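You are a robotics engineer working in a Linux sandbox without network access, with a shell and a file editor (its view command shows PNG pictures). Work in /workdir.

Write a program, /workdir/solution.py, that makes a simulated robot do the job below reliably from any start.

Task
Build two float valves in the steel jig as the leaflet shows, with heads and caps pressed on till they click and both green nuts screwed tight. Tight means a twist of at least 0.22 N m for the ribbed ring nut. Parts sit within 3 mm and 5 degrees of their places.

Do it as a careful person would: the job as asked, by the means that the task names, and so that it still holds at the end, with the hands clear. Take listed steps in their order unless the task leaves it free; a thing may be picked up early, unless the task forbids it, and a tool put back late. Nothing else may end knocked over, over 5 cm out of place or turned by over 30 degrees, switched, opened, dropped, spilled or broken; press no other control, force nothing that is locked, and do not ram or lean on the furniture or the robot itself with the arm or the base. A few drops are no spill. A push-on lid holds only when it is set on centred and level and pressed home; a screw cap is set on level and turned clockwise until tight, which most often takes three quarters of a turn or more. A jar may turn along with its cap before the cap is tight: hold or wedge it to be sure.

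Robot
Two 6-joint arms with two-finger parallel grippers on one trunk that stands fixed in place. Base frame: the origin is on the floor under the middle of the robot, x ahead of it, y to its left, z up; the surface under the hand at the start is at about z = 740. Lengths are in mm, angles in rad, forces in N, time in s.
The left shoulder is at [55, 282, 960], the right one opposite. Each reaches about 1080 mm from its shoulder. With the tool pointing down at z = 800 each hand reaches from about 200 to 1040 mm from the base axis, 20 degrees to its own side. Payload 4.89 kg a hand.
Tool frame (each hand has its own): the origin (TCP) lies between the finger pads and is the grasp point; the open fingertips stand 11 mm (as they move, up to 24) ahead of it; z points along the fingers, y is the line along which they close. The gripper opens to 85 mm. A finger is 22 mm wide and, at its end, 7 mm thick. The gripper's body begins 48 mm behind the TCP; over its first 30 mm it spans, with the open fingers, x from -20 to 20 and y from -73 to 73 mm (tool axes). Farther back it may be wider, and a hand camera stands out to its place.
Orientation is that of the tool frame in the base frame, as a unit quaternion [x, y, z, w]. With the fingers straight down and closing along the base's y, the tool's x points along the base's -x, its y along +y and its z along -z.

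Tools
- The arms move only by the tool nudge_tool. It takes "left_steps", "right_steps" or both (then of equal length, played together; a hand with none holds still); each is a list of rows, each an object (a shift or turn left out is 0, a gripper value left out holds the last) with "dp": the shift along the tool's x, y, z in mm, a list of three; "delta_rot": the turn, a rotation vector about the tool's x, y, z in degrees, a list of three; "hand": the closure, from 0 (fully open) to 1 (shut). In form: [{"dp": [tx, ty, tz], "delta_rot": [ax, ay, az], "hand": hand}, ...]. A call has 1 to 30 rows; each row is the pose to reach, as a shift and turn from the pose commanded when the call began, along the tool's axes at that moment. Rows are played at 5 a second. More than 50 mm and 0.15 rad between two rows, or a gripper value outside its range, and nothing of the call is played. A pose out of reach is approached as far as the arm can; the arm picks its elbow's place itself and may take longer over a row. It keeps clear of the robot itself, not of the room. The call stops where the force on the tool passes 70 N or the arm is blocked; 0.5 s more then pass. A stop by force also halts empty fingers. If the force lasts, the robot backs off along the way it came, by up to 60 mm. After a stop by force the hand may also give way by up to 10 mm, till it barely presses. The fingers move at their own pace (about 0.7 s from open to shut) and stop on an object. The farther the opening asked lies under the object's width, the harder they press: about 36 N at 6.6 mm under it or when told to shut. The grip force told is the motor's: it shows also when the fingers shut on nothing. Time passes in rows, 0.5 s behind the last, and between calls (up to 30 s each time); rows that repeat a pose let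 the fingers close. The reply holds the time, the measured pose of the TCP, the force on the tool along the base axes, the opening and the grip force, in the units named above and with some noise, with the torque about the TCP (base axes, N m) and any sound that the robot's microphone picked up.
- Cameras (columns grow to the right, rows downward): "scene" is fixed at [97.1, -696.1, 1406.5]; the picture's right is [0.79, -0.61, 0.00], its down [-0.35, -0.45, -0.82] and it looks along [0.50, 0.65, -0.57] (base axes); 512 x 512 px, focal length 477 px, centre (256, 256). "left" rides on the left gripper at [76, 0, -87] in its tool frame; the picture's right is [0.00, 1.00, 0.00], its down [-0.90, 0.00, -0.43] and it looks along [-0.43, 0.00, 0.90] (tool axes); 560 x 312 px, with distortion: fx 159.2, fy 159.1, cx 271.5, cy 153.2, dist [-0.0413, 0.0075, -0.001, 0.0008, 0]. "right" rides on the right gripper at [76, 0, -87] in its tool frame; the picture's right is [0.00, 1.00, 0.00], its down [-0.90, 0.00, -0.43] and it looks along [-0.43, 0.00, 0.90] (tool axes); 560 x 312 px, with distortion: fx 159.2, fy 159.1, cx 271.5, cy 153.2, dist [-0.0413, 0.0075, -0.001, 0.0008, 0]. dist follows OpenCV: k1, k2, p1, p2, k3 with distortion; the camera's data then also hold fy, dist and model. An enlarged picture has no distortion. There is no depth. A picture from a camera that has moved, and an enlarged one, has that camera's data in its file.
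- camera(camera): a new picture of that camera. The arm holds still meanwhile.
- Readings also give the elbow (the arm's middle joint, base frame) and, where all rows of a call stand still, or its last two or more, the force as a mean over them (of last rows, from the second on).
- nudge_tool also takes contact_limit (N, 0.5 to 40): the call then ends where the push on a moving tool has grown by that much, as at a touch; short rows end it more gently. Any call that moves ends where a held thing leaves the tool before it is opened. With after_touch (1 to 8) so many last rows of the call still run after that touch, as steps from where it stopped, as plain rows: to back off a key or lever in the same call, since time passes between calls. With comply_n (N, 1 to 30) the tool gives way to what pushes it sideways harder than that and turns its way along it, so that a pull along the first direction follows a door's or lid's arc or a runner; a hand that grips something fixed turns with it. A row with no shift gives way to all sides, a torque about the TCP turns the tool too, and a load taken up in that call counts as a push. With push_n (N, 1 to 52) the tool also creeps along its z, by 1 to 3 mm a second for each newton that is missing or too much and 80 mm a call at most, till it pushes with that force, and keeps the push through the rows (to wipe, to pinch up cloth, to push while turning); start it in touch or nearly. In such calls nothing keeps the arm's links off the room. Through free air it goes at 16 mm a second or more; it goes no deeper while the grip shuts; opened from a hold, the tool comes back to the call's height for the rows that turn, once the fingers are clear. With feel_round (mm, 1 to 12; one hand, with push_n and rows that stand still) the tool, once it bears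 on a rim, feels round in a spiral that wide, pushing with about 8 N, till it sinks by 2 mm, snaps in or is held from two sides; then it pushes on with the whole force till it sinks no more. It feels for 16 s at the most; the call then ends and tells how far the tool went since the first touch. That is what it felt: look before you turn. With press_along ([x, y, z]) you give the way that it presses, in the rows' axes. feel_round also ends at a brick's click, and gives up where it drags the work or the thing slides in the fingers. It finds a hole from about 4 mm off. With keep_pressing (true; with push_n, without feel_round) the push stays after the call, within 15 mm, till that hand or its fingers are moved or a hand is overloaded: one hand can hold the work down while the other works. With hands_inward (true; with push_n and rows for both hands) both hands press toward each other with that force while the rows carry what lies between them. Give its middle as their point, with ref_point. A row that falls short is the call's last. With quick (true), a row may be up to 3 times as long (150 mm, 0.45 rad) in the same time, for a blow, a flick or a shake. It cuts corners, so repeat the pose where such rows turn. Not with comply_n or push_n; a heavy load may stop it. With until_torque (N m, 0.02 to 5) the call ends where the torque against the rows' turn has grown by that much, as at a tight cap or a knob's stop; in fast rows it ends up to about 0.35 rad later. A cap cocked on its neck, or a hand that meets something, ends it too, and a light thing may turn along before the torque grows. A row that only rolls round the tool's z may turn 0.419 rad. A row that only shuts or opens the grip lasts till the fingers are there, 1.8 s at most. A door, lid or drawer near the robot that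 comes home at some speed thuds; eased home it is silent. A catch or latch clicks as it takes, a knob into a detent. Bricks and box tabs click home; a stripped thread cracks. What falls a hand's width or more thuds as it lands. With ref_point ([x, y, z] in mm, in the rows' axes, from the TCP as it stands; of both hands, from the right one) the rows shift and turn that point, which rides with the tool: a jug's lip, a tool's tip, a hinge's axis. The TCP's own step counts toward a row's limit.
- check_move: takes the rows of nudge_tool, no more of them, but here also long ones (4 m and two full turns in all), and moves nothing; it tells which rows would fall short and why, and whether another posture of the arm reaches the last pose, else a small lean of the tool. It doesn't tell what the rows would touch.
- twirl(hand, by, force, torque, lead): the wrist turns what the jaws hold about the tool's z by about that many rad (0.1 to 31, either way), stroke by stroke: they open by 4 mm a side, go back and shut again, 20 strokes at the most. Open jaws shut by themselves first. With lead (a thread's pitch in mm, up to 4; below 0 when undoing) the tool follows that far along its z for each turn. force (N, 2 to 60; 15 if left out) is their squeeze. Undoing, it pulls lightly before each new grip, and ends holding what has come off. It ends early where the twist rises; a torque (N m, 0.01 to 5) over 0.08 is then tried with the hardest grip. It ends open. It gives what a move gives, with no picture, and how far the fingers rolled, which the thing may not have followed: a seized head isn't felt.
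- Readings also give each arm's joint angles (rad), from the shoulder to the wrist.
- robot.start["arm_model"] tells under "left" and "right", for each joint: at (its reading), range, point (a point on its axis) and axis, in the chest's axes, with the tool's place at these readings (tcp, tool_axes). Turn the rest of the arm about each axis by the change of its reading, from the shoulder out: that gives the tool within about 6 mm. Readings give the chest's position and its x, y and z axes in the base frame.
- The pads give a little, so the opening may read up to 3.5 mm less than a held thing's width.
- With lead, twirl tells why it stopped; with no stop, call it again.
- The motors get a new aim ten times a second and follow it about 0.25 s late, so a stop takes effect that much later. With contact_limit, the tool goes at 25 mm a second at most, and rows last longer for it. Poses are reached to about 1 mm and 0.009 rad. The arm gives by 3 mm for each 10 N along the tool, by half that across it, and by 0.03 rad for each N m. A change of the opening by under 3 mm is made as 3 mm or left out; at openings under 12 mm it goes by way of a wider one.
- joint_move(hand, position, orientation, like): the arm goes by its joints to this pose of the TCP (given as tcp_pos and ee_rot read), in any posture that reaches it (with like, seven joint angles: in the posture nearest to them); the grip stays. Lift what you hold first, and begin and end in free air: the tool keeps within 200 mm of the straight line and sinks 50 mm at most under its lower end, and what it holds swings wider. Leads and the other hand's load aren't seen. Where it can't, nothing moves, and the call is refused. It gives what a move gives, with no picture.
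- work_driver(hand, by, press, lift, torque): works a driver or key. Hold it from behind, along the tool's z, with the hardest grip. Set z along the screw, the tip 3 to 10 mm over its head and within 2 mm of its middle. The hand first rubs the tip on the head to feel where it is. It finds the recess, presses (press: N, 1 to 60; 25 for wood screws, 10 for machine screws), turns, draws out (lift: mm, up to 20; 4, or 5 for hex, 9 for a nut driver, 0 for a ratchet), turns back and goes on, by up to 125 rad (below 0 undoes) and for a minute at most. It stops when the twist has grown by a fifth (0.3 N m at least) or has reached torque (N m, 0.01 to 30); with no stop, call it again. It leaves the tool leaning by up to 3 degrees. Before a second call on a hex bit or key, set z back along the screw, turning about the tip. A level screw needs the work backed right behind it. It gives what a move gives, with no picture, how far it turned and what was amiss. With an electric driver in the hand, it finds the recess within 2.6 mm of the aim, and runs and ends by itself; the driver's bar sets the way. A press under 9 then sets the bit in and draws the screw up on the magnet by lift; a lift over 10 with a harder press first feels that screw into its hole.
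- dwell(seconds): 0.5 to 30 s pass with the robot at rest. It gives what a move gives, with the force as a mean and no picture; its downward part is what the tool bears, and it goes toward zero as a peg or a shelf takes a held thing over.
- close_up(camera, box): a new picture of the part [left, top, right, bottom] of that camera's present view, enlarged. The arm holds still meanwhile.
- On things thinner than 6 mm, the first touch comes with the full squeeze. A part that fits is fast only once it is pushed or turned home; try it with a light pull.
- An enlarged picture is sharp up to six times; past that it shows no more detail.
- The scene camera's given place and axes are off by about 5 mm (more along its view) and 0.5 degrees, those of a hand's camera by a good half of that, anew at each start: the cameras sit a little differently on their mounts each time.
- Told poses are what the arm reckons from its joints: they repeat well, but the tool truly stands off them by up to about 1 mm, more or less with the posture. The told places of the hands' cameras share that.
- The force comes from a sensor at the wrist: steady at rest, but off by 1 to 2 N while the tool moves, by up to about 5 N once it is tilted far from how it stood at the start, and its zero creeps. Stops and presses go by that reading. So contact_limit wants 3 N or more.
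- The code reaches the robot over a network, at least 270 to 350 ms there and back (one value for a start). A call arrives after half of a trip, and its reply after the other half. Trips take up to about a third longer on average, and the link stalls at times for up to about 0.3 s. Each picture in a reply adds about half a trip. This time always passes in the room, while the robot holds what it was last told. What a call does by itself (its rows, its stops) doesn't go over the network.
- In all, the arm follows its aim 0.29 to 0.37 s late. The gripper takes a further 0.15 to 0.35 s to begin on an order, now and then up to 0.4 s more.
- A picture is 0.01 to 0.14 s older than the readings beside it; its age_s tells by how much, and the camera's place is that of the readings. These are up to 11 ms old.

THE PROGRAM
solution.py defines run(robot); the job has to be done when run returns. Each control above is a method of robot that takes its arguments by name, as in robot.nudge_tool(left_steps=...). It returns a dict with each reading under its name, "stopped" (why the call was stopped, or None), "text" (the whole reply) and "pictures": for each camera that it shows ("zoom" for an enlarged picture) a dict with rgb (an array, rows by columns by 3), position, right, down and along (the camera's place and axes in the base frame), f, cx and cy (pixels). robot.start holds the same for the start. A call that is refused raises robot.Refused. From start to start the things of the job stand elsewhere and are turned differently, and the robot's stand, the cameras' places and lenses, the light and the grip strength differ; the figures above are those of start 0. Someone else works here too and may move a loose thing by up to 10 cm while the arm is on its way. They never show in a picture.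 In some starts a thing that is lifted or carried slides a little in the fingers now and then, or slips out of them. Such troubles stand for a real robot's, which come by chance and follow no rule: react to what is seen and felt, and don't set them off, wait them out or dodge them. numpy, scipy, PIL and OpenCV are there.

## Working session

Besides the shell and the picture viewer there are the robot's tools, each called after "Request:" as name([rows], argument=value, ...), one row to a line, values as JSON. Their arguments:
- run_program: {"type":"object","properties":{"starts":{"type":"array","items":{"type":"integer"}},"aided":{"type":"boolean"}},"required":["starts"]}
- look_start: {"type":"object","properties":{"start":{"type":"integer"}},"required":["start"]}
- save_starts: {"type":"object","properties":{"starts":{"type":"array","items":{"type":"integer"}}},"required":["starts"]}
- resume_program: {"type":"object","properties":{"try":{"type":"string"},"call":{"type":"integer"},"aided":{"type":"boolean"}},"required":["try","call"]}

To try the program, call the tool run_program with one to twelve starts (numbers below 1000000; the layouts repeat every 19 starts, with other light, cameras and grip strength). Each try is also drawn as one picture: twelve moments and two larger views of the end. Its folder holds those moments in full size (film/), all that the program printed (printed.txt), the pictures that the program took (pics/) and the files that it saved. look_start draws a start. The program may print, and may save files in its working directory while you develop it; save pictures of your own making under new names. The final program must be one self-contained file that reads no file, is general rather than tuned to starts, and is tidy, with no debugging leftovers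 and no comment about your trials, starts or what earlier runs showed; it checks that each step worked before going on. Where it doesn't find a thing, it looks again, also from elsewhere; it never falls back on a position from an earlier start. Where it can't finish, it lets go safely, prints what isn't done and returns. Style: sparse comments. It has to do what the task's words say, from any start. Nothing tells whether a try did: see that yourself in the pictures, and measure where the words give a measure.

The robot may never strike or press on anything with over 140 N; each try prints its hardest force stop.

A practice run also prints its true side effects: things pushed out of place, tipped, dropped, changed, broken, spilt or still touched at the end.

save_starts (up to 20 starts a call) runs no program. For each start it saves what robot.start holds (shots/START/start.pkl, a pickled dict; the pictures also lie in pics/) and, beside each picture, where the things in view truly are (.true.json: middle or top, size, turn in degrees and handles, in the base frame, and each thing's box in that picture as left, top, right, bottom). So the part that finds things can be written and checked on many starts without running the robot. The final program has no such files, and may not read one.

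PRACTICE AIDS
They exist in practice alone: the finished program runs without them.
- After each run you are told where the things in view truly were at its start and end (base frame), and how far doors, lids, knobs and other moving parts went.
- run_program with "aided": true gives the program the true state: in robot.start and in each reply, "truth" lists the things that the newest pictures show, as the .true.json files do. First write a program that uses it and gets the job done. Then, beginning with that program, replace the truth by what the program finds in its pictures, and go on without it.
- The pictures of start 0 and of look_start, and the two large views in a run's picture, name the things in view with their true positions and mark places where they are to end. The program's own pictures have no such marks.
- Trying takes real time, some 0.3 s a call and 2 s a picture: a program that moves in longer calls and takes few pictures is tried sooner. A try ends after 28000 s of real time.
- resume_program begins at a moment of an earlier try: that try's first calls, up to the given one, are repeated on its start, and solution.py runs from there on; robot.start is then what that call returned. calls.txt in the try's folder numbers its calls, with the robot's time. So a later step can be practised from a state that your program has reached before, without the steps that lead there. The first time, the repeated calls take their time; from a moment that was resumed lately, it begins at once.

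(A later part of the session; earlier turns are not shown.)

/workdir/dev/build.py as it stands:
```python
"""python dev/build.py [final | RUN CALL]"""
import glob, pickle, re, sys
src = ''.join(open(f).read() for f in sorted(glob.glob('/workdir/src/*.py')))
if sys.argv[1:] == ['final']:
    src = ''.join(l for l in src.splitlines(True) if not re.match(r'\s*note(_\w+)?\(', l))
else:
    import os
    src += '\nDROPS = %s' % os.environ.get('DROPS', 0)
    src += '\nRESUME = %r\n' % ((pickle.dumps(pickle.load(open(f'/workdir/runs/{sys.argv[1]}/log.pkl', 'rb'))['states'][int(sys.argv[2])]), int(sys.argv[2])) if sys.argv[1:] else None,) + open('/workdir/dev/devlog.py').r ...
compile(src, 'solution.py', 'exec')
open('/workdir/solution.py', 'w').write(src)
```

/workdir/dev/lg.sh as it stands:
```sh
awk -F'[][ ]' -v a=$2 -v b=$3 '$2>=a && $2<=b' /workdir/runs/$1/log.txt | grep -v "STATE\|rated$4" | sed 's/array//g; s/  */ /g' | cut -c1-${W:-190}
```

Request:
run_program(starts=[95,96,97,98,99,100,101,102,103,104,105,106])

```text
start 95: the program ran to its end; ended at 2063 s after 1279 calls; force stops 0; side effects: none; picture: runs/048_start95/film.png
truly, at the start (base frame, mm): riser tube middle [718.0, 323.0, 833.0], turned -90.0 degrees; height collar middle [610.0, 253.0, 758.0], turned -67.0 degrees; float guard middle [718.0, 238.0, 764.0], turned -90.0 degrees; ring float middle [718.0, 150.0, 771.0], turned -90.0 degrees; inlet filter middle [507.0, 111.0, 768.0], turned 148.0 degrees; rubber diaphragm middle [562.0, 351.0, 753.0], turned -36.0 degrees; pilot insert middle [545.0, 266.0, 759.0], turned -90.0 degrees; riser tube middle [747.0, -244.0, 831.0], turned -41.0 degrees; height collar middle [648.0, -301.0, 758.0], turned -90.0 degrees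; float guard middle [718.0, -312.0, 764.0], turned -90.0 degrees; ring float middle [750.0, -385.0, 771.0], turned 115.0 degrees; inlet filter middle [503.0, -280.0, 768.0], turned 92.0 degrees; rubber diaphragm middle [497.0, -219.0, 753.0], turned -171.0 degrees; pilot insert middle [545.0, -284.0, 759.0], turned -90.0 degrees; spout head middle [630.0, 156.0, 772.0], turned -90.0 degrees; ribbed ring nut middle [630.0, 320.0, 754.0], turned -90.0 degrees
truly, at the end (base frame, mm): riser tube middle [610.0, 20.0, 842.0], turned -94.0 degrees; height collar middle [610.0, 20.0, 818.0], turned -84.0 degrees; float guard middle [610.0, 20.0, 848.0], turned -103.0 degrees; ring float middle [610.0, 20.0, 859.0], turned -95.0 degrees; inlet filter middle [610.0, 20.0, 917.0], turned 141.0 degrees; rubber diaphragm middle [610.0, 19.0, 959.0], turned -106.0 degrees; pilot insert middle [610.0, 19.0, 970.0], turned -91.0 degrees; riser tube middle [610.0, -100.0, 842.0], turned -28.0 degrees; height collar middle [610.0, -100.0, 818.0], turned 156.0 degrees; float guard middle [610.0, -99.0, 848.0], turned -82.0 degrees; ring float middle [610.0, -100.0, 859.0], turned 119.0 degrees; inlet filter middle [610.0, -100.0, 917.0], turned 91.0 degrees; rubber diaphragm middle [611.0, -99.0, 959.0], turned -168.0 degrees; pilot insert middle [610.0, -100.0, 970.0], turned -100.0 degrees; spout head middle [610.0, 13.0, 935.0], turned -90.0 degrees; ribbed ring nut middle [611.0, 19.0, 960.0], turned -99.0 degrees
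The left valve has all its parts.
The right valve has all its parts.

start 96: the program ran to its end; ended at 1580 s after 1193 calls; force stops 0; side effects: none; picture: runs/048_start96/film.png
truly, at the start (base frame, mm): riser tube middle [767.0, 437.0, 757.0], turned -179.0 degrees; height collar middle [646.0, 179.0, 758.0], turned 97.0 degrees; float guard middle [768.0, 188.0, 764.0], turned -90.0 degrees; ring float middle [766.0, 67.0, 771.0], turned -52.0 degrees; inlet filter middle [632.0, 64.0, 768.0], turned -7.0 degrees; rubber diaphragm middle [604.0, 355.0, 747.0], turned 160.0 degrees; pilot insert middle [595.0, 216.0, 759.0], turned -90.0 degrees; riser tube middle [778.0, -243.0, 831.0], turned 75.0 degrees; height collar middle [679.0, -355.0, 758.0], turned -92.0 degrees; float guard middle [796.0, -338.0, 764.0], turned 6.0 degrees; ring float middle [790.0, -472.0, 771.0], turned 101.0 degrees; inlet filter middle [669.0, -525.0, 748.0], turned 1.0 degrees; rubber diaphragm middle [607.0, -270.0, 759.0], turned -149.0 degrees; pilot insert middle [620.0, -329.0, 759.0], turned 75.0 degrees; spout head middle [680.0, 106.0, 772.0], turned -90.0 degrees; ribbed ring nut middle [656.0, 284.0, 754.0], turned 132.0 degrees
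truly, at the end (base frame, mm): riser tube middle [660.0, -30.0, 842.0], turned 87.0 degrees; height collar middle [660.0, -30.0, 818.0], turned 99.0 degrees; float guard middle [661.0, -30.0, 848.0], turned -88.0 degrees; ring float middle [659.0, -30.0, 859.0], turned -25.0 degrees; inlet filter middle [660.0, -30.0, 917.0], turned 15.0 degrees; rubber diaphragm middle [659.0, -30.0, 959.0], turned 164.0 degrees; pilot insert middle [595.0, 216.0, 759.0], turned -90.0 degrees; riser tube middle [660.0, -150.0, 842.0], turned 91.0 degrees; height collar middle [660.0, -151.0, 818.0], turned -124.0 degrees; float guard middle [660.0, -151.0, 848.0], turned 16.0 degrees; ring float middle [659.0, -151.0, 859.0], turned 101.0 degrees; inlet filter middle [659.0, -150.0, 917.0], turned 79.0 degrees; rubber diaphragm middle [862.0, -287.0, 749.0], turned 140.0 degrees; pilot insert middle [620.0, -329.0, 759.0], turned 75.0 degrees; spout head middle [660.0, -37.0, 935.0], turned -90.0 degrees; ribbed ring nut middle [656.0, 284.0, 754.0], turned 132.0 degrees
The job isn't done: there is no way to grip the diaphragm.
The left valve isn't done: it lacks the insert; it lacks the nut; it lacks the cap.
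The right valve isn't done: it lacks the diaphragm; it lacks the insert; it lacks the nut; it lacks the cap.

start 97: the program ran to its end; ended at 2356 s after 1579 calls; force stops 0; side effects: none; picture: runs/048_start97/film.png
truly, at the start (base frame, mm): riser tube middle [891.0, 341.0, 757.0], turned 89.0 degrees; height collar middle [656.0, 221.0, 758.0], turned 166.0 degrees; float guard middle [718.0, 238.0, 764.0], turned -90.0 degrees; ring float middle [718.0, 150.0, 771.0], turned -90.0 degrees; inlet filter middle [571.0, 158.0, 768.0], turned -22.0 degrees; rubber diaphragm middle [520.0, 343.0, 753.0], turned 101.0 degrees; pilot insert middle [545.0, 266.0, 759.0], turned -90.0 degrees; riser tube middle [750.0, -242.0, 831.0], turned 19.0 degrees; height collar middle [603.0, -314.0, 758.0], turned 19.0 degrees; float guard middle [718.0, -312.0, 764.0], turned -90.0 degrees; ring float middle [735.0, -422.0, 771.0], turned 162.0 degrees; inlet filter middle [461.0, -335.0, 748.0], turned 109.0 degrees; rubber diaphragm middle [489.0, -224.0, 751.0], turned 89.0 degrees; pilot insert middle [577.0, -392.0, 759.0], turned -1.0 degrees; spout head middle [642.0, 361.0, 762.0], turned 116.0 degrees; ribbed ring nut middle [508.0, 103.0, 752.0], turned -178.0 degrees
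truly, at the end (base frame, mm): riser tube middle [610.0, 20.0, 842.0], turned 94.0 degrees; height collar middle [609.0, 20.0, 818.0], turned -1.0 degrees; float guard middle [610.0, 21.0, 848.0], turned -81.0 degrees; ring float middle [611.0, 21.0, 859.0], turned -81.0 degrees; inlet filter middle [610.0, -100.0, 917.0], turned -61.0 degrees; rubber diaphragm middle [610.0, 19.0, 959.0], turned -168.0 degrees; pilot insert middle [610.0, 19.0, 970.0], turned -92.0 degrees; riser tube middle [610.0, -100.0, 842.0], turned 27.0 degrees; height collar middle [611.0, -100.0, 818.0], turned 34.0 degrees; float guard middle [610.0, -100.0, 848.0], turned -93.0 degrees; ring float middle [610.0, -101.0, 859.0], turned 165.0 degrees; inlet filter middle [609.0, 19.0, 917.0], turned -34.0 degrees; rubber diaphragm middle [611.0, -100.0, 959.0], turned 90.0 degrees; pilot insert middle [611.0, -100.0, 970.0], turned -5.0 degrees; spout head middle [610.0, 13.0, 935.0], turned -90.0 degrees; ribbed ring nut middle [610.0, 19.0, 960.0], turned 96.0 degrees
The left valve has all its parts.
The right valve has all its parts.

start 98: the program ran to its end; ended at 2263 s after 1426 calls; force stops 0; side effects: none; picture: runs/048_start98/film.png
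truly, at the start (base frame, mm): riser tube middle [718.0, 323.0, 833.0], turned -90.0 degrees; height collar middle [630.0, 240.0, 758.0], turned -90.0 degrees; float guard middle [718.0, 238.0, 764.0], turned -90.0 degrees; ring float middle [739.0, 154.0, 771.0], turned 83.0 degrees; inlet filter middle [543.0, 115.0, 768.0], turned -116.0 degrees; rubber diaphragm middle [468.0, 307.0, 747.0], turned 93.0 degrees; pilot insert middle [545.0, 266.0, 759.0], turned -90.0 degrees; riser tube middle [817.0, -219.0, 809.0], turned 88.0 degrees; height collar middle [630.0, -310.0, 758.0], turned -90.0 degrees; float guard middle [751.0, -305.0, 764.0], turned -111.0 degrees; ring float middle [718.0, -400.0, 771.0], turned -90.0 degrees; inlet filter middle [531.0, -431.0, 768.0], turned 162.0 degrees; rubber diaphragm middle [531.0, -200.0, 756.0], turned 90.0 degrees; pilot insert middle [545.0, -284.0, 759.0], turned -90.0 degrees; spout head middle [619.0, 108.0, 762.0], turned -99.0 degrees; ribbed ring nut middle [649.0, 345.0, 754.0], turned 166.0 degrees
truly, at the end (base frame, mm): riser tube middle [610.0, 20.0, 842.0], turned -28.0 degrees; height collar middle [609.0, 20.0, 818.0], turned -96.0 degrees; float guard middle [609.0, 20.0, 848.0], turned -80.0 degrees; ring float middle [609.0, 19.0, 859.0], turned 87.0 degrees; inlet filter middle [610.0, 20.0, 917.0], turned 163.0 degrees; rubber diaphragm middle [609.0, 20.0, 959.0], turned 88.0 degrees; pilot insert middle [610.0, 19.0, 970.0], turned -116.0 degrees; riser tube middle [610.0, -100.0, 842.0], turned 148.0 degrees; height collar middle [610.0, -100.0, 818.0], turned -55.0 degrees; float guard middle [610.0, -101.0, 848.0], turned -114.0 degrees; ring float middle [611.0, -100.0, 859.0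], turned -88.0 degrees; inlet filter middle [611.0, -101.0, 917.0], turned 98.0 degrees; rubber diaphragm middle [610.0, -100.0, 959.0], turned 141.0 degrees; pilot insert middle [611.0, -101.0, 969.0], turned -90.0 degrees; spout head middle [610.0, -107.0, 935.0], turned -91.0 degrees; ribbed ring nut middle [610.0, 19.0, 960.0], turned 159.0 degrees
The left valve has all its parts.
The right valve has all its parts.

start 99: the program ran to its end; ended at 1185 s after 871 calls; force stops 0; side effects: iv head1 is still touched; picture: runs/048_start99/film.png
truly, at the start (base frame, mm): riser tube middle [801.0, 319.0, 831.0], turned -23.0 degrees; height collar middle [680.0, 240.0, 758.0], turned -90.0 degrees; float guard middle [821.0, 228.0, 762.0], turned -148.0 degrees; ring float middle [806.0, 132.0, 771.0], turned 144.0 degrees; inlet filter middle [729.0, 132.0, 768.0], turned 1.0 degrees; rubber diaphragm middle [547.0, 333.0, 752.0], turned -78.0 degrees; pilot insert middle [595.0, 266.0, 759.0], turned -90.0 degrees; riser tube middle [801.0, -260.0, 831.0], turned -72.0 degrees; height collar middle [669.0, -334.0, 758.0], turned -173.0 degrees; float guard middle [752.0, -330.0, 764.0], turned 1.0 degrees; ring float middle [827.0, -349.0, 768.0], turned -85.0 degrees; inlet filter middle [540.0, -469.0, 748.0], turned 147.0 degrees; rubber diaphragm middle [595.0, -222.0, 759.0], turned -90.0 degrees; pilot insert middle [595.0, -284.0, 759.0], turned -90.0 degrees; spout head middle [680.0, 156.0, 772.0], turned -90.0 degrees; ribbed ring nut middle [680.0, 320.0, 754.0], turned -90.0 degrees
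truly, at the end (base frame, mm): riser tube middle [660.0, 20.0, 842.0], turned 27.0 degrees; height collar middle [661.0, 20.0, 818.0], turned -119.0 degrees; float guard middle [661.0, 20.0, 848.0], turned -146.0 degrees; ring float middle [660.0, 19.0, 859.0], turned -134.0 degrees; inlet filter middle [660.0, 20.0, 917.0], turned 4.0 degrees; rubber diaphragm middle [547.0, 333.0, 752.0], turned -78.0 degrees; pilot insert middle [595.0, 266.0, 759.0], turned -90.0 degrees; riser tube middle [660.0, -100.0, 842.0], turned 146.0 degrees; height collar middle [660.0, -100.0, 818.0], turned -119.0 degrees; float guard middle [660.0, -101.0, 848.0], turned -4.0 degrees; ring float middle [660.0, -100.0, 859.0], turned -85.0 degrees; inlet filter middle [660.0, -100.0, 917.0], turned -139.0 degrees; rubber diaphragm middle [595.0, -222.0, 759.0], turned -90.0 degrees; pilot insert middle [595.0, -284.0, 759.0], turned -90.0 degrees; spout head middle [552.0, -52.0, 907.0], turned -65.0 degrees; ribbed ring nut middle [680.0, 320.0, 754.0], turned -90.0 degrees
The job isn't done: the left arm has no free way to [ 590.  291. 1050.].
The left valve isn't done: it lacks the head; it lacks the diaphragm; it lacks the insert; it lacks the nut; it lacks the cap.
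The right valve isn't done: it lacks the diaphragm; it lacks the insert; it lacks the nut; it lacks the cap.
The hands aren't clear: the left arm has no free way to [ 590.  291. 1050.].

start 100: the program ran to its end; ended at 2828 s after 1745 calls; force stops 0; side effects: none; picture: runs/048_start100/film.png
truly, at the start (base frame, mm): riser tube middle [800.0, 398.0, 831.0], turned -147.0 degrees; height collar middle [654.0, 301.0, 758.0], turned 104.0 degrees; float guard middle [768.0, 288.0, 764.0], turned -90.0 degrees; ring float middle [803.0, 192.0, 771.0], turned -72.0 degrees; inlet filter middle [522.0, 222.0, 748.0], turned -78.0 degrees; rubber diaphragm middle [590.0, 436.0, 747.0], turned 66.0 degrees; pilot insert middle [595.0, 316.0, 759.0], turned -90.0 degrees; riser tube middle [807.0, -174.0, 831.0], turned -3.0 degrees; height collar middle [681.0, -215.0, 758.0], turned 0.0 degrees; float guard middle [821.0, -267.0, 762.0], turned 37.0 degrees; ring float middle [802.0, -378.0, 771.0], turned 74.0 degrees; inlet filter middle [629.0, -416.0, 748.0], turned -176.0 degrees; rubber diaphragm middle [595.0, -172.0, 759.0], turned -90.0 degrees; pilot insert middle [595.0, -234.0, 759.0], turned -90.0 degrees; spout head middle [666.0, 151.0, 765.0], turned 90.0 degrees; ribbed ring nut middle [656.0, 380.0, 754.0], turned -16.0 degrees
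truly, at the end (base frame, mm): riser tube middle [660.0, 70.0, 842.0], turned 88.0 degrees; height collar middle [661.0, 70.0, 818.0], turned 121.0 degrees; float guard middle [660.0, 71.0, 848.0], turned -81.0 degrees; ring float middle [661.0, 70.0, 859.0], turned -77.0 degrees; inlet filter middle [661.0, 71.0, 917.0], turned 77.0 degrees; rubber diaphragm middle [661.0, 70.0, 959.0], turned 74.0 degrees; pilot insert middle [661.0, 70.0, 970.0], turned -89.0 degrees; riser tube middle [660.0, -51.0, 842.0], turned 30.0 degrees; height collar middle [661.0, -50.0, 818.0], turned -170.0 degrees; float guard middle [661.0, -50.0, 848.0], turned 38.0 degrees; ring float middle [660.0, -50.0, 859.0], turned 157.0 degrees; inlet filter middle [660.0, -51.0, 917.0], turned -94.0 degrees; rubber diaphragm middle [660.0, -50.0, 959.0], turned -61.0 degrees; pilot insert middle [660.0, -50.0, 970.0], turned -1.0 degrees; spout head middle [660.0, -57.0, 935.0], turned -89.0 degrees; ribbed ring nut middle [661.0, 70.0, 960.0], turned -27.0 degrees
The left valve has all its parts.
The right valve has all its parts.

start 101: the program ran to its end; ended at 1923 s after 1275 calls; force stops 0; side effects: none; picture: runs/048_start101/film.png
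truly, at the start (base frame, mm): riser tube middle [759.0, 444.0, 757.0], turned 162.0 degrees; height collar middle [628.0, 203.0, 758.0], turned -120.0 degrees; float guard middle [718.0, 188.0, 764.0], turned -90.0 degrees; ring float middle [720.0, 72.0, 771.0], turned -118.0 degrees; inlet filter middle [491.0, 108.0, 762.0], turned -149.0 degrees; rubber diaphragm middle [491.0, 285.0, 751.0], turned 63.0 degrees; pilot insert middle [561.0, 237.0, 759.0], turned 134.0 degrees; riser tube middle [751.0, -284.0, 831.0], turned -84.0 degrees; height collar middle [630.0, -360.0, 758.0], turned -90.0 degrees; float guard middle [718.0, -362.0, 764.0], turned -90.0 degrees; ring float middle [702.0, -480.0, 771.0], turned 90.0 degrees; inlet filter middle [502.0, -400.0, 768.0], turned -127.0 degrees; rubber diaphragm middle [545.0, -272.0, 759.0], turned -90.0 degrees; pilot insert middle [545.0, -334.0, 759.0], turned -90.0 degrees; spout head middle [630.0, 106.0, 772.0], turned -90.0 degrees; ribbed ring nut middle [630.0, 270.0, 754.0], turned -90.0 degrees
truly, at the end (base frame, mm): riser tube middle [610.0, -30.0, 842.0], turned 148.0 degrees; height collar middle [610.0, -31.0, 818.0], turned -150.0 degrees; float guard middle [609.0, -31.0, 848.0], turned -87.0 degrees; ring float middle [609.0, -30.0, 859.0], turned -177.0 degrees; inlet filter middle [609.0, -30.0, 917.0], turned -150.0 degrees; rubber diaphragm middle [611.0, -31.0, 959.0], turned 62.0 degrees; pilot insert middle [611.0, -30.0, 969.0], turned 112.0 degrees; riser tube middle [610.0, -150.0, 842.0], turned -31.0 degrees; height collar middle [610.0, -151.0, 818.0], turned -120.0 degrees; float guard middle [609.0, -150.0, 848.0], turned -124.0 degrees; ring float middle [610.0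, -150.0, 859.0], turned 91.0 degrees; rubber diaphragm middle [610.0, -151.0, 959.0], turned -94.0 degrees; pilot insert middle [611.0, -150.0, 969.0], turned -90.0 degrees; spout head middle [610.0, -37.0, 935.0], turned -90.0 degrees; ribbed ring nut middle [610.0, -30.0, 960.0], turned -100.0 degrees; dust cap middle [611.0, -31.0, 979.0], turned -7.0 degrees
The left valve has all its parts.
The right valve has all its parts.

start 102: the program ran to its end; ended at 2417 s after 1566 calls; force stops 0; side effects: none; picture: runs/048_start102/film.png
truly, at the start (base frame, mm): riser tube middle [757.0, 292.0, 831.0], turned -19.0 degrees; height collar middle [630.0, 190.0, 758.0], turned -90.0 degrees; float guard middle [772.0, 193.0, 762.0], turned -59.0 degrees; ring float middle [705.0, 85.0, 771.0], turned -119.0 degrees; inlet filter middle [541.0, 21.0, 748.0], turned -15.0 degrees; rubber diaphragm middle [462.0, 279.0, 747.0], turned 7.0 degrees; pilot insert middle [545.0, 216.0, 759.0], turned -90.0 degrees; riser tube middle [709.0, -252.0, 831.0], turned -176.0 degrees; height collar middle [644.0, -355.0, 758.0], turned -92.0 degrees; float guard middle [716.0, -355.0, 764.0], turned -106.0 degrees; ring float middle [766.0, -494.0, 769.0], turned 17.0 degrees; inlet filter middle [491.0, -432.0, 762.0], turned 149.0 degrees; rubber diaphragm middle [560.0, -241.0, 756.0], turned 69.0 degrees; pilot insert middle [559.0, -326.0, 759.0], turned -92.0 degrees; spout head middle [630.0, 106.0, 772.0], turned -90.0 degrees; ribbed ring nut middle [616.0, 313.0, 754.0], turned -37.0 degrees
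truly, at the end (base frame, mm): riser tube middle [610.0, -30.0, 842.0], turned 29.0 degrees; height collar middle [610.0, -29.0, 818.0], turned -49.0 degrees; float guard middle [610.0, -29.0, 848.0], turned -55.0 degrees; ring float middle [611.0, -29.0, 859.0], turned -119.0 degrees; inlet filter middle [610.0, -150.0, 917.0], turned 48.0 degrees; rubber diaphragm middle [610.0, -30.0, 959.0], turned 16.0 degrees; pilot insert middle [610.0, -31.0, 970.0], turned -90.0 degrees; riser tube middle [610.0, -150.0, 842.0], turned 147.0 degrees; height collar middle [610.0, -150.0, 818.0], turned -100.0 degrees; float guard middle [610.0, -149.0, 848.0], turned -109.0 degrees; ring float middle [609.0, -151.0, 859.0], turned 16.0 degrees; rubber diaphragm middle [611.0, -150.0, 959.0], turned 26.0 degrees; pilot insert middle [611.0, -150.0, 969.0], turned -98.0 degrees; spout head middle [610.0, -37.0, 935.0], turned -90.0 degrees; ribbed ring nut middle [610.0, -31.0, 960.0], turned 39.0 degrees; dust cap middle [610.0, -31.0, 979.0], turned 77.0 degrees
The left valve has all its parts.
The right valve has all its parts.

start 103: the program ran to its end; ended at 1948 s after 1352 calls; force stops 0; side effects: none; picture: runs/048_start103/film.png
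truly, at the start (base frame, mm): riser tube middle [768.0, 326.0, 825.0], turned 33.0 degrees; height collar middle [680.0, 190.0, 758.0], turned -90.0 degrees; float guard middle [799.0, 188.0, 764.0], turned -56.0 degrees; ring float middle [808.0, 51.0, 769.0], turned 70.0 degrees; inlet filter middle [701.0, 35.0, 756.0], turned 174.0 degrees; rubber diaphragm middle [568.0, 350.0, 747.0], turned 160.0 degrees; pilot insert middle [595.0, 216.0, 759.0], turned -90.0 degrees; riser tube middle [729.0, -252.0, 831.0], turned 145.0 degrees; height collar middle [680.0, -360.0, 758.0], turned -90.0 degrees; float guard middle [771.0, -342.0, 764.0], turned 22.0 degrees; ring float middle [748.0, -446.0, 771.0], turned 165.0 degrees; inlet filter middle [556.0, -456.0, 768.0], turned -83.0 degrees; rubber diaphragm middle [566.0, -247.0, 753.0], turned 138.0 degrees; pilot insert middle [595.0, -334.0, 759.0], turned -90.0 degrees; spout head middle [680.0, 106.0, 772.0], turned -90.0 degrees; ribbed ring nut middle [672.0, 315.0, 753.0], turned -166.0 degrees
truly, at the end (base frame, mm): riser tube middle [660.0, -30.0, 842.0], turned 34.0 degrees; height collar middle [661.0, -30.0, 818.0], turned 18.0 degrees; float guard middle [660.0, -30.0, 848.0], turned -55.0 degrees; ring float middle [660.0, -30.0, 859.0], turned 74.0 degrees; inlet filter middle [660.0, -30.0, 917.0], turned -103.0 degrees; rubber diaphragm middle [660.0, -30.0, 959.0], turned 165.0 degrees; pilot insert middle [660.0, -30.0, 969.0], turned -89.0 degrees; riser tube middle [660.0, -150.0, 842.0], turned 151.0 degrees; height collar middle [660.0, -149.0, 818.0], turned -124.0 degrees; float guard middle [660.0, -149.0, 848.0], turned 24.0 degrees; ring float middle [660.0, -149.0, 859.0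], turned 169.0 degrees; inlet filter middle [660.0, -150.0, 917.0], turned -52.0 degrees; rubber diaphragm middle [661.0, -150.0, 959.0], turned 152.0 degrees; pilot insert middle [661.0, -150.0, 969.0], turned -72.0 degrees; spout head middle [660.0, -37.0, 935.0], turned -90.0 degrees; ribbed ring nut middle [660.0, -30.0, 960.0], turned 99.0 degrees
The left valve has all its parts.
The right valve has all its parts.

start 104: the program ran to its end; ended at 2101 s after 1362 calls; force stops 0; side effects: none; picture: runs/048_start104/film.png
truly, at the start (base frame, mm): riser tube middle [827.0, 160.0, 757.0], turned -128.0 degrees; height collar middle [644.0, 196.0, 758.0], turned 103.0 degrees; float guard middle [723.0, 182.0, 764.0], turned -90.0 degrees; ring float middle [739.0, 66.0, 771.0], turned -133.0 degrees; inlet filter middle [564.0, 68.0, 768.0], turned -43.0 degrees; rubber diaphragm middle [506.0, 340.0, 747.0], turned 40.0 degrees; pilot insert middle [577.0, 209.0, 759.0], turned 173.0 degrees; riser tube middle [718.0, -277.0, 833.0], turned -90.0 degrees; height collar middle [600.0, -358.0, 758.0], turned -74.0 degrees; float guard middle [694.0, -370.0, 764.0], turned -171.0 degrees; ring float middle [775.0, -445.0, 769.0], turned -1.0 degrees; inlet filter middle [504.0, -451.0, 768.0], turned 11.0 degrees; rubber diaphragm middle [569.0, -278.0, 756.0], turned -158.0 degrees; pilot insert middle [545.0, -334.0, 759.0], turned -90.0 degrees; spout head middle [635.0, 100.0, 772.0], turned -90.0 degrees; ribbed ring nut middle [624.0, 309.0, 753.0], turned 59.0 degrees
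truly, at the end (base frame, mm): riser tube middle [610.0, -30.0, 842.0], turned -146.0 degrees; height collar middle [610.0, -30.0, 818.0], turned 95.0 degrees; float guard middle [609.0, -30.0, 848.0], turned -86.0 degrees; ring float middle [610.0, -29.0, 859.0], turned -131.0 degrees; inlet filter middle [610.0, -29.0, 917.0], turned 15.0 degrees; rubber diaphragm middle [610.0, -31.0, 959.0], turned 40.0 degrees; pilot insert middle [611.0, -31.0, 969.0], turned 169.0 degrees; riser tube middle [610.0, -149.0, 842.0], turned -89.0 degrees; height collar middle [609.0, -149.0, 818.0], turned -35.0 degrees; float guard middle [611.0, -149.0, 848.0], turned -171.0 degrees; ring float middle [610.0, -150.0, 859.0], turned 0.0 degrees; rubber diaphragm middle [610.0, -149.0, 959.0], turned -141.0 degrees; pilot insert middle [610.0, -149.0, 970.0], turned -97.0 degrees; spout head middle [610.0, -37.0, 935.0], turned -91.0 degrees; ribbed ring nut middle [611.0, -31.0, 960.0], turned 137.0 degrees; dust cap middle [611.0, -32.0, 979.0], turned -145.0 degrees
The left valve has all its parts.
The right valve has all its parts.

start 105: the program ran to its end; ended at 2280 s after 1449 calls; force stops 0; side effects: none; picture: runs/048_start105/film.png
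truly, at the start (base frame, mm): riser tube middle [891.0, 329.0, 757.0], turned -88.0 degrees; height collar middle [604.0, 226.0, 758.0], turned -132.0 degrees; float guard middle [718.0, 238.0, 764.0], turned -90.0 degrees; ring float middle [771.0, 152.0, 769.0], turned 93.0 degrees; inlet filter middle [653.0, 102.0, 762.0], turned -2.0 degrees; rubber diaphragm middle [544.0, 364.0, 752.0], turned 55.0 degrees; pilot insert middle [545.0, 266.0, 759.0], turned -90.0 degrees; riser tube middle [701.0, -199.0, 831.0], turned -49.0 degrees; height collar middle [630.0, -310.0, 758.0], turned -90.0 degrees; float guard middle [493.0, -394.0, 763.0], turned -104.0 degrees; ring float middle [771.0, -439.0, 769.0], turned 41.0 degrees; inlet filter middle [572.0, -399.0, 768.0], turned -90.0 degrees; rubber diaphragm middle [513.0, -195.0, 753.0], turned 103.0 degrees; pilot insert middle [545.0, -284.0, 759.0], turned -90.0 degrees; spout head middle [582.0, 114.0, 762.0], turned -107.0 degrees; ribbed ring nut middle [626.0, 341.0, 754.0], turned -124.0 degrees
truly, at the end (base frame, mm): riser tube middle [610.0, 20.0, 842.0], turned -147.0 degrees; height collar middle [610.0, 20.0, 818.0], turned -127.0 degrees; float guard middle [610.0, 20.0, 848.0], turned -82.0 degrees; ring float middle [610.0, 20.0, 859.0], turned 99.0 degrees; inlet filter middle [610.0, 20.0, 917.0], turned -12.0 degrees; rubber diaphragm middle [609.0, 19.0, 959.0], turned 143.0 degrees; pilot insert middle [610.0, 20.0, 969.0], turned 172.0 degrees; riser tube middle [610.0, -101.0, 842.0], turned -30.0 degrees; height collar middle [610.0, -101.0, 818.0], turned -54.0 degrees; float guard middle [610.0, -100.0, 848.0], turned -103.0 degrees; ring float middle [610.0, -100.0,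 859.0], turned 37.0 degrees; inlet filter middle [610.0, -101.0, 917.0], turned -105.0 degrees; rubber diaphragm middle [610.0, -100.0, 959.0], turned 103.0 degrees; pilot insert middle [610.0, -100.0, 970.0], turned -105.0 degrees; spout head middle [610.0, 13.0, 935.0], turned -90.0 degrees; ribbed ring nut middle [610.0, 20.0, 960.0], turned -137.0 degrees
The left valve has all its parts.
The right valve has all its parts.

start 106: the program ran to its end; ended at 2453 s after 1564 calls; force stops 0; side effects: none; picture: runs/048_start106/film.png
truly, at the start (base frame, mm): riser tube middle [781.0, 371.0, 833.0], turned -91.0 degrees; height collar middle [706.0, 269.0, 758.0], turned 4.0 degrees; float guard middle [779.0, 286.0, 764.0], turned -91.0 degrees; ring float middle [775.0, 189.0, 771.0], turned 144.0 degrees; inlet filter middle [621.0, 201.0, 770.0], turned 43.0 degrees; rubber diaphragm middle [507.0, 293.0, 747.0], turned -167.0 degrees; pilot insert middle [607.0, 318.0, 759.0], turned -91.0 degrees; riser tube middle [940.0, -176.0, 757.0], turned -83.0 degrees; height collar middle [704.0, -252.0, 758.0], turned 20.0 degrees; float guard middle [786.0, -265.0, 764.0], turned -82.0 degrees; ring float middle [768.0, -350.0, 771.0], turned -90.0 degrees; inlet filter middle [574.0, -255.0, 768.0], turned -76.0 degrees; rubber diaphragm middle [608.0, -141.0, 753.0], turned -178.0 degrees; pilot insert middle [579.0, -205.0, 759.0], turned -163.0 degrees; spout head middle [689.0, 206.0, 772.0], turned -91.0 degrees; ribbed ring nut middle [679.0, 375.0, 754.0], turned 37.0 degrees
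truly, at the end (base frame, mm): riser tube middle [660.0, 70.0, 842.0], turned -91.0 degrees; height collar middle [660.0, 70.0, 818.0], turned -12.0 degrees; float guard middle [660.0, 70.0, 848.0], turned -88.0 degrees; ring float middle [661.0, 70.0, 859.0], turned 143.0 degrees; inlet filter middle [660.0, 70.0, 917.0], turned 20.0 degrees; rubber diaphragm middle [661.0, -52.0, 959.0], turned -167.0 degrees; pilot insert middle [660.0, 69.0, 970.0], turned -79.0 degrees; riser tube middle [660.0, -50.0, 842.0], turned -94.0 degrees; height collar middle [661.0, -50.0, 818.0], turned 13.0 degrees; float guard middle [660.0, -50.0, 848.0], turned 91.0 degrees; ring float middle [660.0, -50.0, 859.0], turned -92.0 degrees; inlet filter middle [660.0, -50.0, 917.0], turned -21.0 degrees; rubber diaphragm middle [660.0, 69.0, 959.0], turned -93.0 degrees; pilot insert middle [661.0, -51.0, 970.0], turned 120.0 degrees; spout head middle [660.0, 63.0, 935.0], turned -90.0 degrees; ribbed ring nut middle [661.0, 69.0, 960.0], turned 27.0 degrees
The left valve has all its parts.
The right valve has all its parts.
```

```bash
cd /workdir; python dev/build.py; for d in runs/048_start*; do echo "== $(basename $d)"; grep "TROUBLE\|END\|BLOCKED\|SHORT\|Error\|crack\|TEST DROP" $d/log.txt | grep -v "slipped from" | sed 's/array//g; s/  */ /g; s/TROUBLE //; s/TEST //' | cut -c1-110 | awk '{k=$3$4$5$6$7$8; if(k!=p) print; p=k}'; done
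```

```text
== 048_start100
[129 194s] DROP tube [751. 246.6 985.8] [727.2 170.2 906.6]
[293 433s] DROP collar [696.1 129.3 959.7] [703.8 95.3 964.5]
[470 683s] DROP guard [714.1 127.1 966.5] [704.8 93.9 968.8]
[585 843s] DROP float [ 778.8 -299.7 901.3] [ 756.1 -221.3 899.5]
[753 1090s] DROP filter [ 550.2 18.5 1008. ] [626.6 56.1 971.3]
[937 1357s] DROP head [ 690.8 -181.1 951.2] [ 696.5 -103.5 952.9]
[1188 1768s] DROP diaphragm [ 702.9 -25.6 1020.8] [702. -25.8 995.1]
[1362 2037s] DROP insert [ 701.6 -25.5 1025.3] [ 702.7 -25.9 1004.1]
[1745 2828s] END cpu 192.18 real 2272.4 MB 276
== 048_start101
[329 461s] DROP guard [ 690.1 -261.2 912.5] [ 672.1 -193. 930.5]
[453 626s] DROP float [719.1 71.3 870.4] [686.9 33.1 908.5]
[717 981s] DROP head [649.1 17.4 996.6] [653.7 -6.3 990.5]
[1042 1408s] DROP nut [ 633.4 -294.7 894.5] [ 633.6 -294.4 958.3]
[1275 1923s] END cpu 91.96 real 1694.22 MB 270
== 048_start102
[123 185s] DROP tube [ 668. -157.2 987.9] [ 654.5 -124.5 909.1]
[286 420s] the collar has gone from between the fingers
[320 464s] DROP collar [ 677.9 -343.2 879.8] [ 669. -269.8 896. ]
[447 639s] DROP guard [ 680.5 -224.1 932.1] [ 663.8 -158.3 951.6]
[726 1020s] DROP filter [ 527.3 -364.4 931.6] [ 564.4 -296.6 917.7]
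[1023 1444s] DROP diaphragm [483.1 247.1 863.9] [526.4 182.6 878.5]
[1163 1642s] DROP insert [ 574.6 -294. 996.2] [ 605.9 -226.4 986.2]
[1283 1798s] DROP nut [ 642.2 -274.2 895. ] [ 642.1 -275.1 959.1]
[1566 2417s] END cpu 128.72 real 1950.35 MB 268
== 048_start103
[127 172s] DROP tube [ 720.8 -210.1 983.4] [ 703.9 -125.2 910. ]
[242 315s] DROP collar [693.3 91.4 914.8] [700.9 26.7 940.5]
[358 467s] DROP guard [767.9 123.2 898.4] [735. 58.5 923.4]
[422 544s] the guard has gone from its place
[500 642s] DROP float [ 747.9 -446.5 870.5] [ 737.8 -366.5 874.6]
[621 797s] DROP filter [ 589.1 -383. 905.4] [ 622.6 -309.3 898. ]
[1095 1401s] DROP nut [ 673.2 -194.5 1022.9] [ 702.6 -125.5 1016. ]
[1296 1858s] SHORT right [-0.5 0.7 -5.4] [-0.2 -0.2 -0. ] F [-0.7 -1.4 6.8] q [ 2.2 4.1 14.4 18.5 15.7 2.1] | 
[1300 1864s] SHORT right [ 0.6 -0.3 5.2] [ 0.1 -0.2 0. ] F [-0.2 -0.8 -3.2] q [ 2.2 3.8 13.8 17.6 15.7 2.1] | 
[1352 1947s] END cpu 107.58 real 1753.95 MB 270
== 048_start104
[248 358s] DROP collar [649.1 128.9 892. ] [651. 60.3 918. ]
[525 743s] DROP filter [ 538.3 -379. 904.2] [ 571.7 -306.8 897.6]
[666 929s] DROP head [647.5 39.9 965.5] [655.6 -5. 989.7]
[908 1260s] DROP insert [ 545.5 -334.5 989.9] [ 582.8 -265. 979.7]
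[1022 1406s] DROP nut [ 654.5 -125.3 1031.9] [ 654.5 -125.5 1016.7]
[1211 1884s] DROP cap [ 576.8 -319.1 997.9] [ 608.2 -240.9 993.7]
[1362 2101s] END cpu 101.29 real 1841.78 MB 267
== 048_start105
[792 1163s] DROP diaphragm [ 513.5 -195.8 1020.1] [ 569.7 -147.3 996.2]
[907 1317s] DROP insert [ 639.2 74.8 1000.1] [ 653.3 41.9 1003.5]
[1153 1653s] DROP nut [ 651.5 80.8 1008.1] [ 654.9 43.9 1016.7]
[1449 2280s] END cpu 113.04 real 1913.72 MB 265
== 048_start106
[128 194s] DROP tube [771.2 332.1 982.6] [750. 254.3 903. ]
[288 428s] DROP collar [706.2 -24.6 983.5] [707. -23.8 963.4]
[324 474s] the collar has gone from between the fingers
[513 721s] DROP guard [ 741.1 -127.5 931.2] [718.5 -57.5 949.6]
[736 1048s] DROP filter [ 687.4 -57.4 1001.6] [706.1 -24.9 973.9]
[798 1130s] the filter doesn't sit right on the left valve
[1114 1593s] DROP diaphragm [ 636.9 -107.4 1020.8] [665.6 -74.5 997.4]
[1564 2453s] END cpu 127.54 real 1998.24 MB 273
== 048_start95
[129 194s] DROP tube [718.5 323.4 981.8] [700.8 243.6 902.3]
[249 358s] DROP collar [ 653.5 -150. 936.9] [654.8 -74.7 963.8]
[394 572s] DROP guard [708.3 206.2 875.9] [686.6 142.1 901.9]
[1279 2063s] END cpu 107.51 real 1768.73 MB 260
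== 048_start96
[127 182s] DROP tube [ 705.4 -126.1 990.8] [ 705.2 -126.2 910.3]
[370 516s] DROP guard [737.8 90.3 920.8] [716.7 26.3 946.6]
[488 674s] DROP float [ 705.2 -6.4 1007.2] [705.9 -6.3 977.8]
[887 1227s] DROP diaphragm [ 705.3 -125.9 1020.4] [ 704.3 -126.2 993.6]
[1023 1383s] there is no way to grip the diaphragm
[1193 1580s] END cpu 117.65 real 1068.43 MB 277
== 048_start97
[124 176s] DROP tube [ 750.1 -240.4 981.8] [ 712.2 -172.9 904.7]
[279 382s] DROP collar [656.1 116.9 927.7] [654.1 45.8 963.4]
[450 621s] DROP guard [717.8 239.6 852.7] [696.6 175.8 878.6]
[651 890s] DROP filter [ 654.9 46.5 1011.3] [653.3 45.3 973.1]
[748 1020s] the filter doesn't sit right on the left valve
[813 1109s] the fingers met something at the filter
[917 1250s] DROP head [ 636.1 -307.7 914.1] [ 642.5 -229.1 915.6]
[1135 1566s] DROP diaphragm [564.7 244.9 902.1] [594.4 177.5 916.1]
[1439 2166s] DROP cap [544.8 205.4 877.4] [581.5 153.2 911.7]
[1579 2356s] END cpu 134.06 real 1972.8 MB 264
== 048_start98
[538 782s] the filter doesn't sit right on the right valve
[659 950s] DROP head [ 654.6 -75.6 1026. ] [652.2 -75.9 991. ]
[913 1358s] DROP diaphragm [467.9 306.2 846. ] [510.4 248.2 860. ]
[937 1385s] the diaphragm has gone from its place
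[1058 1553s] DROP insert [ 638.5 75.8 1001.1] [ 656. 45.7 1004. ]
[1175 1708s] DROP nut [ 642.7 -153.8 1022.4] [ 652.8 -76. 1016.5]
[1426 2263s] END cpu 129.16 real 2009.31 MB 267
== 048_start99
[123 175s] DROP tube [705.1 -73.7 990.7] [705.7 -73. 909.4]
[370 514s] DROP guard [ 711.4 -110.1 969.9] [704.5 -73.3 969.5]
[489 672s] DROP float [745.8 80.9 952.4] [705.3 46.2 976.4]
[761 1039s] DROP head [695.4 93.3 966.2] [704.4 45. 989.4]
[871 1184s] the left arm has no free way to [ 590. 291. 1050.]
[871 1184s] END cpu 98.69 real 847.25 MB 266
```

```bash
cd /workdir
W=170 bash dev/lg.sh 048_start99 755 880; echo; W=170 bash dev/lg.sh 048_start96 885 1050 | grep -v " way " ; echo; W=170 bash dev/lg.sh 048_start103 1285 1305
```

```text
[757 1032s] fit 79 take head [680.4 164.3 771. ] tilt 0.28 support 0.78 latest 0.76
[760 1036s] way left [([680., 164., 877.]), ([ 705., 46., 1026.])]
[761 1039s] reply left [ 704.6 44.9 1025.2] F [ 0.6 -0.4 0.2] open 55.3 thud
[761 1039s] TEST DROP head [695.4 93.3 966.2] [704.4 45. 989.4]
[761 1039s] TROUBLE the head slipped from the fingers
[762 1039s] way left [([ 644., -65., 1010.])]
[765 1041s] way left [([ 644., 155., 1010.])]
[768 1044s] way left [([ 704., 45., 1010.])]
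[771 1047s] way left [([ 774., 155., 1010.])]
[774 1050s] way left [([ 774., -65., 1010.])]
[776 1053s] found [('head', ([767., 119., 767.]), 90, 0.71)]
[777 1053s] way left [([ 590., 291., 1050.])]
[779 1059s] way right [([ 700., -341., 858.])]
[782 1062s] way right [([ 700., -431., 858.])]
[785 1064s] way right [([ 680., -386., 858.])]
[787 1067s] fit 80 locate head [ 680.2 -385.7 771.4] tilt 0.0 support 0.77 latest 0.77
[787 1067s] grip right head top 13 53 [ 680.2 -385.7 806.7] 0.03 0.0
[788 1067s] way right [([ 680., -386., 848.])]
[795 1079s] fit 81 take head [ 680.2 -385.7 771.2] tilt 0.35 support 0.77 latest 0.75
[798 1083s] way right [([ 680., -386., 877.]), ([ 705., -74., 1026.])]
[801 1087s] way right [([ 705., -124., 1026.])]
[803 1090s] fit 82 mate tube [660. -98.9 842.1] tilt 0.11 support 0.76 latest 0.69
[803 1090s] mate [660.1 -98.6 927. ] [660.1 -98.7 927.1]
[804 1090s] fit 83 hold head [ 704.6 -124.1 989.9] tilt 0.22 support 0.75 latest 0.75
[804 1090s] in hand [ 0.3 0. 61.9] [ 0.2 0.4 61.1] 0.25
[805 1090s] way right [([ 660., -99., 1020.])]
[809 1099s] reply right [660.4 -98.5 974.8] F [ 0.2 -1.1 -0.3] open 40.9 stopped in row 10 (right hand): the force on the tool changed by as much as was asked; the comman
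[809 1099s] set on head right bottom [660.5 -98.2 913.7] seat 909 drop -2.0 [ 0.2 -1.1 -0.3]
[810 1100s] press 1.5 [660.5 -98.5 974.8] [-0.3 -1.1 2.3]
[811 1102s] press 3.0 [660.5 -98.5 974.8] [-0.4 -1.3 4.2]
[812 1103s] press 4.5 [660.5 -98.4 974.8] [-0.7 -1.5 8. ]
[813 1104s] press 6.0 [660.2 -98.7 974.7] [ 0. -0.9 9.7]
[814 1106s] press 7.5 [660.6 -98.4 974.7] [-1.1 -1.7 14. ]
[815 1107s] press 9.0 [660.4 -98.6 974.4] [-0.8 -1.3 15.3]
[816 1108s] press 10.5 [660.5 -98.5 974. ] [-1.5 -2. 17.5]
[817 1110s] press 12.0 [660.4 -98.6 973.7] [-1.8 -1.7 19. ]
[818 1111s] reply right [660.7 -98.7 969.9] F [-0.4 -2. 15.2] open 40.9 snap
[818 1111s] press 13.5 [660.7 -98.7 969.9] [-0.4 -2. 15.2]
[820 1114s] let go right [660. -99.1 970.3] 13.3 [-0.1 -1. -0.4]
[822 1116s] way right [([ 680., -54., 1021.])]
[825 1118s] way right [([ 680., -144., 1021.])]
[827 1121s] fit 84 inspect head [660.1 -98.5 934.9] tilt 0.11 support 0.63 latest 0.57
[827 1121s] inspect head right [ 0. 0.3 -0.1] 0.63 free [ 0.1 -0. -0.9] 1.23 0.66
[828 1121s] way right [([ 590., -369., 1050.])]
[830 1125s] way left [([798., 169., 853.])]
[833 1128s] way left [([823., 83., 847.])]
[836 1130s] way left [([791., 120., 850.])]
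[838 1133s] fit 85 locate head [766.3 118.7 767.4] tilt 89.67 support 0.72 latest 0.75
[838 1133s] grip left head side 10 53 [789.2 125.7 779.8] 16.11 1.79
[839 1133s] way left [([788., 127., 841.])]
[846 1146s] fit 86 take head [766.3 118.7 767.2] tilt 89.73 support 0.7 latest 0.65
[849 1150s] way left [([ 789., 127., 1021.]), ([ 535., -39., 1021.]), ([535., -39., 930.])]
[851 1157s] fit 87 hold head [548.2 -44.9 906.2] tilt 1.28 support 0.54 latest 0.54
[851 1157s] in hand [50.1 0. 13. ] [50.2 -0.4 14. ] 1.08
[852 1157s] way right [([599., -43., 991.])]
[855 1161s] way right [([550., -44., 992.])]
[858 1164s] way right [([ 508., -53., 1003.])]
[860 1166s] fit 88 locate head [548.7 -44.7 906. ] tilt 1.76 support 0.68 latest 0.59
[860 1166s] grip right head top 13 53 [549.5 -44. 941.2] 67.27 1.76
[861 1166s] way right [([551., -43., 982.])]
[868 1178s] fit 89 take head [548.8 -44.7 906.3] tilt 1.84 support 0.67 latest 0.65
[871 1184s] TROUBLE the left arm has no free way to [ 590. 291. 1050.]
[871 1184s] TROUBLE the left arm has no free way to [ 590. 291. 1050.]
[871 1184s] TROUBLE the left arm has no free way to [ 590. 291. 1050.]
[871 1184s] TROUBLE the left arm has no free way to [ 590. 291. 1050.]
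[871 1184s] TROUBLE the left arm has no free way to [ 590. 291. 1050.]
[871 1184s] TROUBLE the left arm has no free way to [ 590. 291. 1050.]
[871 1184s] TROUBLE the left arm has no free way to [ 590. 291. 1050.]
[871 1184s] TROUBLE the left arm has no free way to [ 590. 291. 1050.]
[871 1184s] TROUBLE the left arm has no free way to [ 590. 291. 1050.]
[871 1184s] TROUBLE the left arm has no free way to [ 590. 291. 1050.]
[871 1184s] TROUBLE the left arm has no free way to [ 590. 291. 1050.]
[871 1184s] TROUBLE the left arm has no free way to [ 590. 291. 1050.]
[871 1184s] TROUBLE the left arm has no free way to [ 590. 291. 1050.]
[871 1184s] TROUBLE the left arm has no free way to [ 590. 291. 1050.]
[871 1184s] TROUBLE the left arm has no free way to [ 590. 291. 1050.]
[871 1184s] TROUBLE the left arm has no free way to [ 590. 291. 1050.]
[871 1184s] END cpu 98.69 real 847.25 MB 266

[887 1227s] reply right [ 703.9 -126.1 1017. ] F [ 0.2 -0.2 0.2] open 24.3 thud
[887 1227s] TEST DROP diaphragm [ 705.3 -125.9 1020.4] [ 704.3 -126.2 993.6]
[887 1227s] TROUBLE the diaphragm slipped from the fingers
[902 1241s] pin 0.03 [ 853.4 -285.9 766.3]
[902 1241s] pin 0.03 [ 854.2 -286.2 764.6]
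[902 1241s] found []
[913 1256s] pin 1.28 [605.1 353.7 752.6]
[913 1256s] fit 90 locate diaphragm [604.8 353.8 746.4] tilt 0.0 support 0.71 latest 0.68
[913 1256s] grip left diaphragm top 8 24.5 [604.8 353.8 769.4] -1.22 0.0
[918 1263s] fit 91 take diaphragm [604.9 353.7 746.1] tilt 0.41 support 0.68 latest 0.56
[926 1275s] fit 92 mate head [660.3 -31.1 934.9] tilt 0.03 support 0.56 latest 0.55
[926 1275s] mate [660.4 -31.2 961. ] [660.3 -31.1 960.9]
[927 1275s] fit 93 hold diaphragm [706.4 -56.5 993. ] tilt 1.56 support 0.4 latest 0.4
[927 1275s] in hand [-0.1 0. 30.5] [-0.5 -0. 30.2] 1.51
[932 1282s] set on diaphragm left bottom [660.5 -30.7 957.4] seat 952 drop 5.0 [ 0. -0.2 0.5]
[933 1284s] let go left [659.3 -30.7 987.7] 12.8 [-0.1 0. 0.5]
[940 1291s] fit 94 inspect diaphragm [659.6 -30.8 958.9] tilt 0.11 support 0.77 latest 0.73
[940 1291s] inspect diaphragm left [-0.7 0.3 0. ] 0.77 free [ 0.1 0. -0.3] 0.38 0.71
[1014 1368s] pin 0.0 [ 865. -278. 742.7]
[1014 1368s] found [('diaphragm', ([ 863., -289., 749.]), 135, 0.51)]
[1023 1383s] pin 0.01 [ 846.3 -275.1 745.4]
[1023 1383s] pin 0.01 [ 846.3 -275.1 745.5]
[1023 1383s] fit 95 locate diaphragm [ 863.1 -288.3 747.9] tilt 135.97 support 0.56 latest 0.49
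[1047 1410s] pin 0.02 [ 849.2 -275.3 749.6]
[1047 1410s] fit 96 locate diaphragm [ 863.6 -288.5 747.2] tilt 136.58 support 0.66 latest 0.68

[1286 1845s] way right [([ 704., -175., 1036.])]
[1288 1847s] fit 133 mate insert [ 659.7 -151.4 969.5] tilt 0.13 support 0.67 latest 0.58
[1288 1847s] mate [ 658.7 -150.2 982.9] [ 659.8 -151.5 983. ]
[1289 1847s] fit 134 hold cap [ 703.4 -175. 1017.6] tilt 0.64 support 0.67 latest 0.67
[1289 1847s] in hand [ 0.2 0. 27.6] [ 0.1 0.4 28.5] 0.57
[1290 1847s] way right [([ 660., -152., 1031.])]
[1294 1855s] set on cap right bottom [ 659.8 -151. 971.1] seat 970.5 drop -2.0 [-0.3 -1.3 1.9]
[1295 1856s] press 1.5 [ 660.3 -151.3 999.4] [-0.8 -1.3 5.3]
[1296 1858s] SHORT right [-0.5 0.7 -5.4] [-0.2 -0.2 -0. ] F [-0.7 -1.4 6.8] q [ 2.2 4.1 14.4 18.5 15.7 2.1] | 
[1296 1858s] press 3.0 [ 660.5 -151.2 999.3] [-0.7 -1.4 6.8]
[1297 1859s] reply right [ 660.7 -151.4 997.7] F [-0.7 -1.6 18.4] open 28.8 snap
[1297 1859s] press 4.5 [ 660.7 -151.4 997.7] [-0.7 -1.6 18.4]
[1299 1862s] let go right [ 660.1 -151.4 997.7] 13.2 [-0.3 -1.4 -3.2]
[1300 1864s] SHORT right [ 0.6 -0.3 5.2] [ 0.1 -0.2 0. ] F [-0.2 -0.8 -3.2] q [ 2.2 3.8 13.8 17.6 15.7 2.1] | 
[1301 1864s] way right [([ 680., -106., 1043.])]
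[1304 1866s] way right [([ 680., -196., 1043.])]
```

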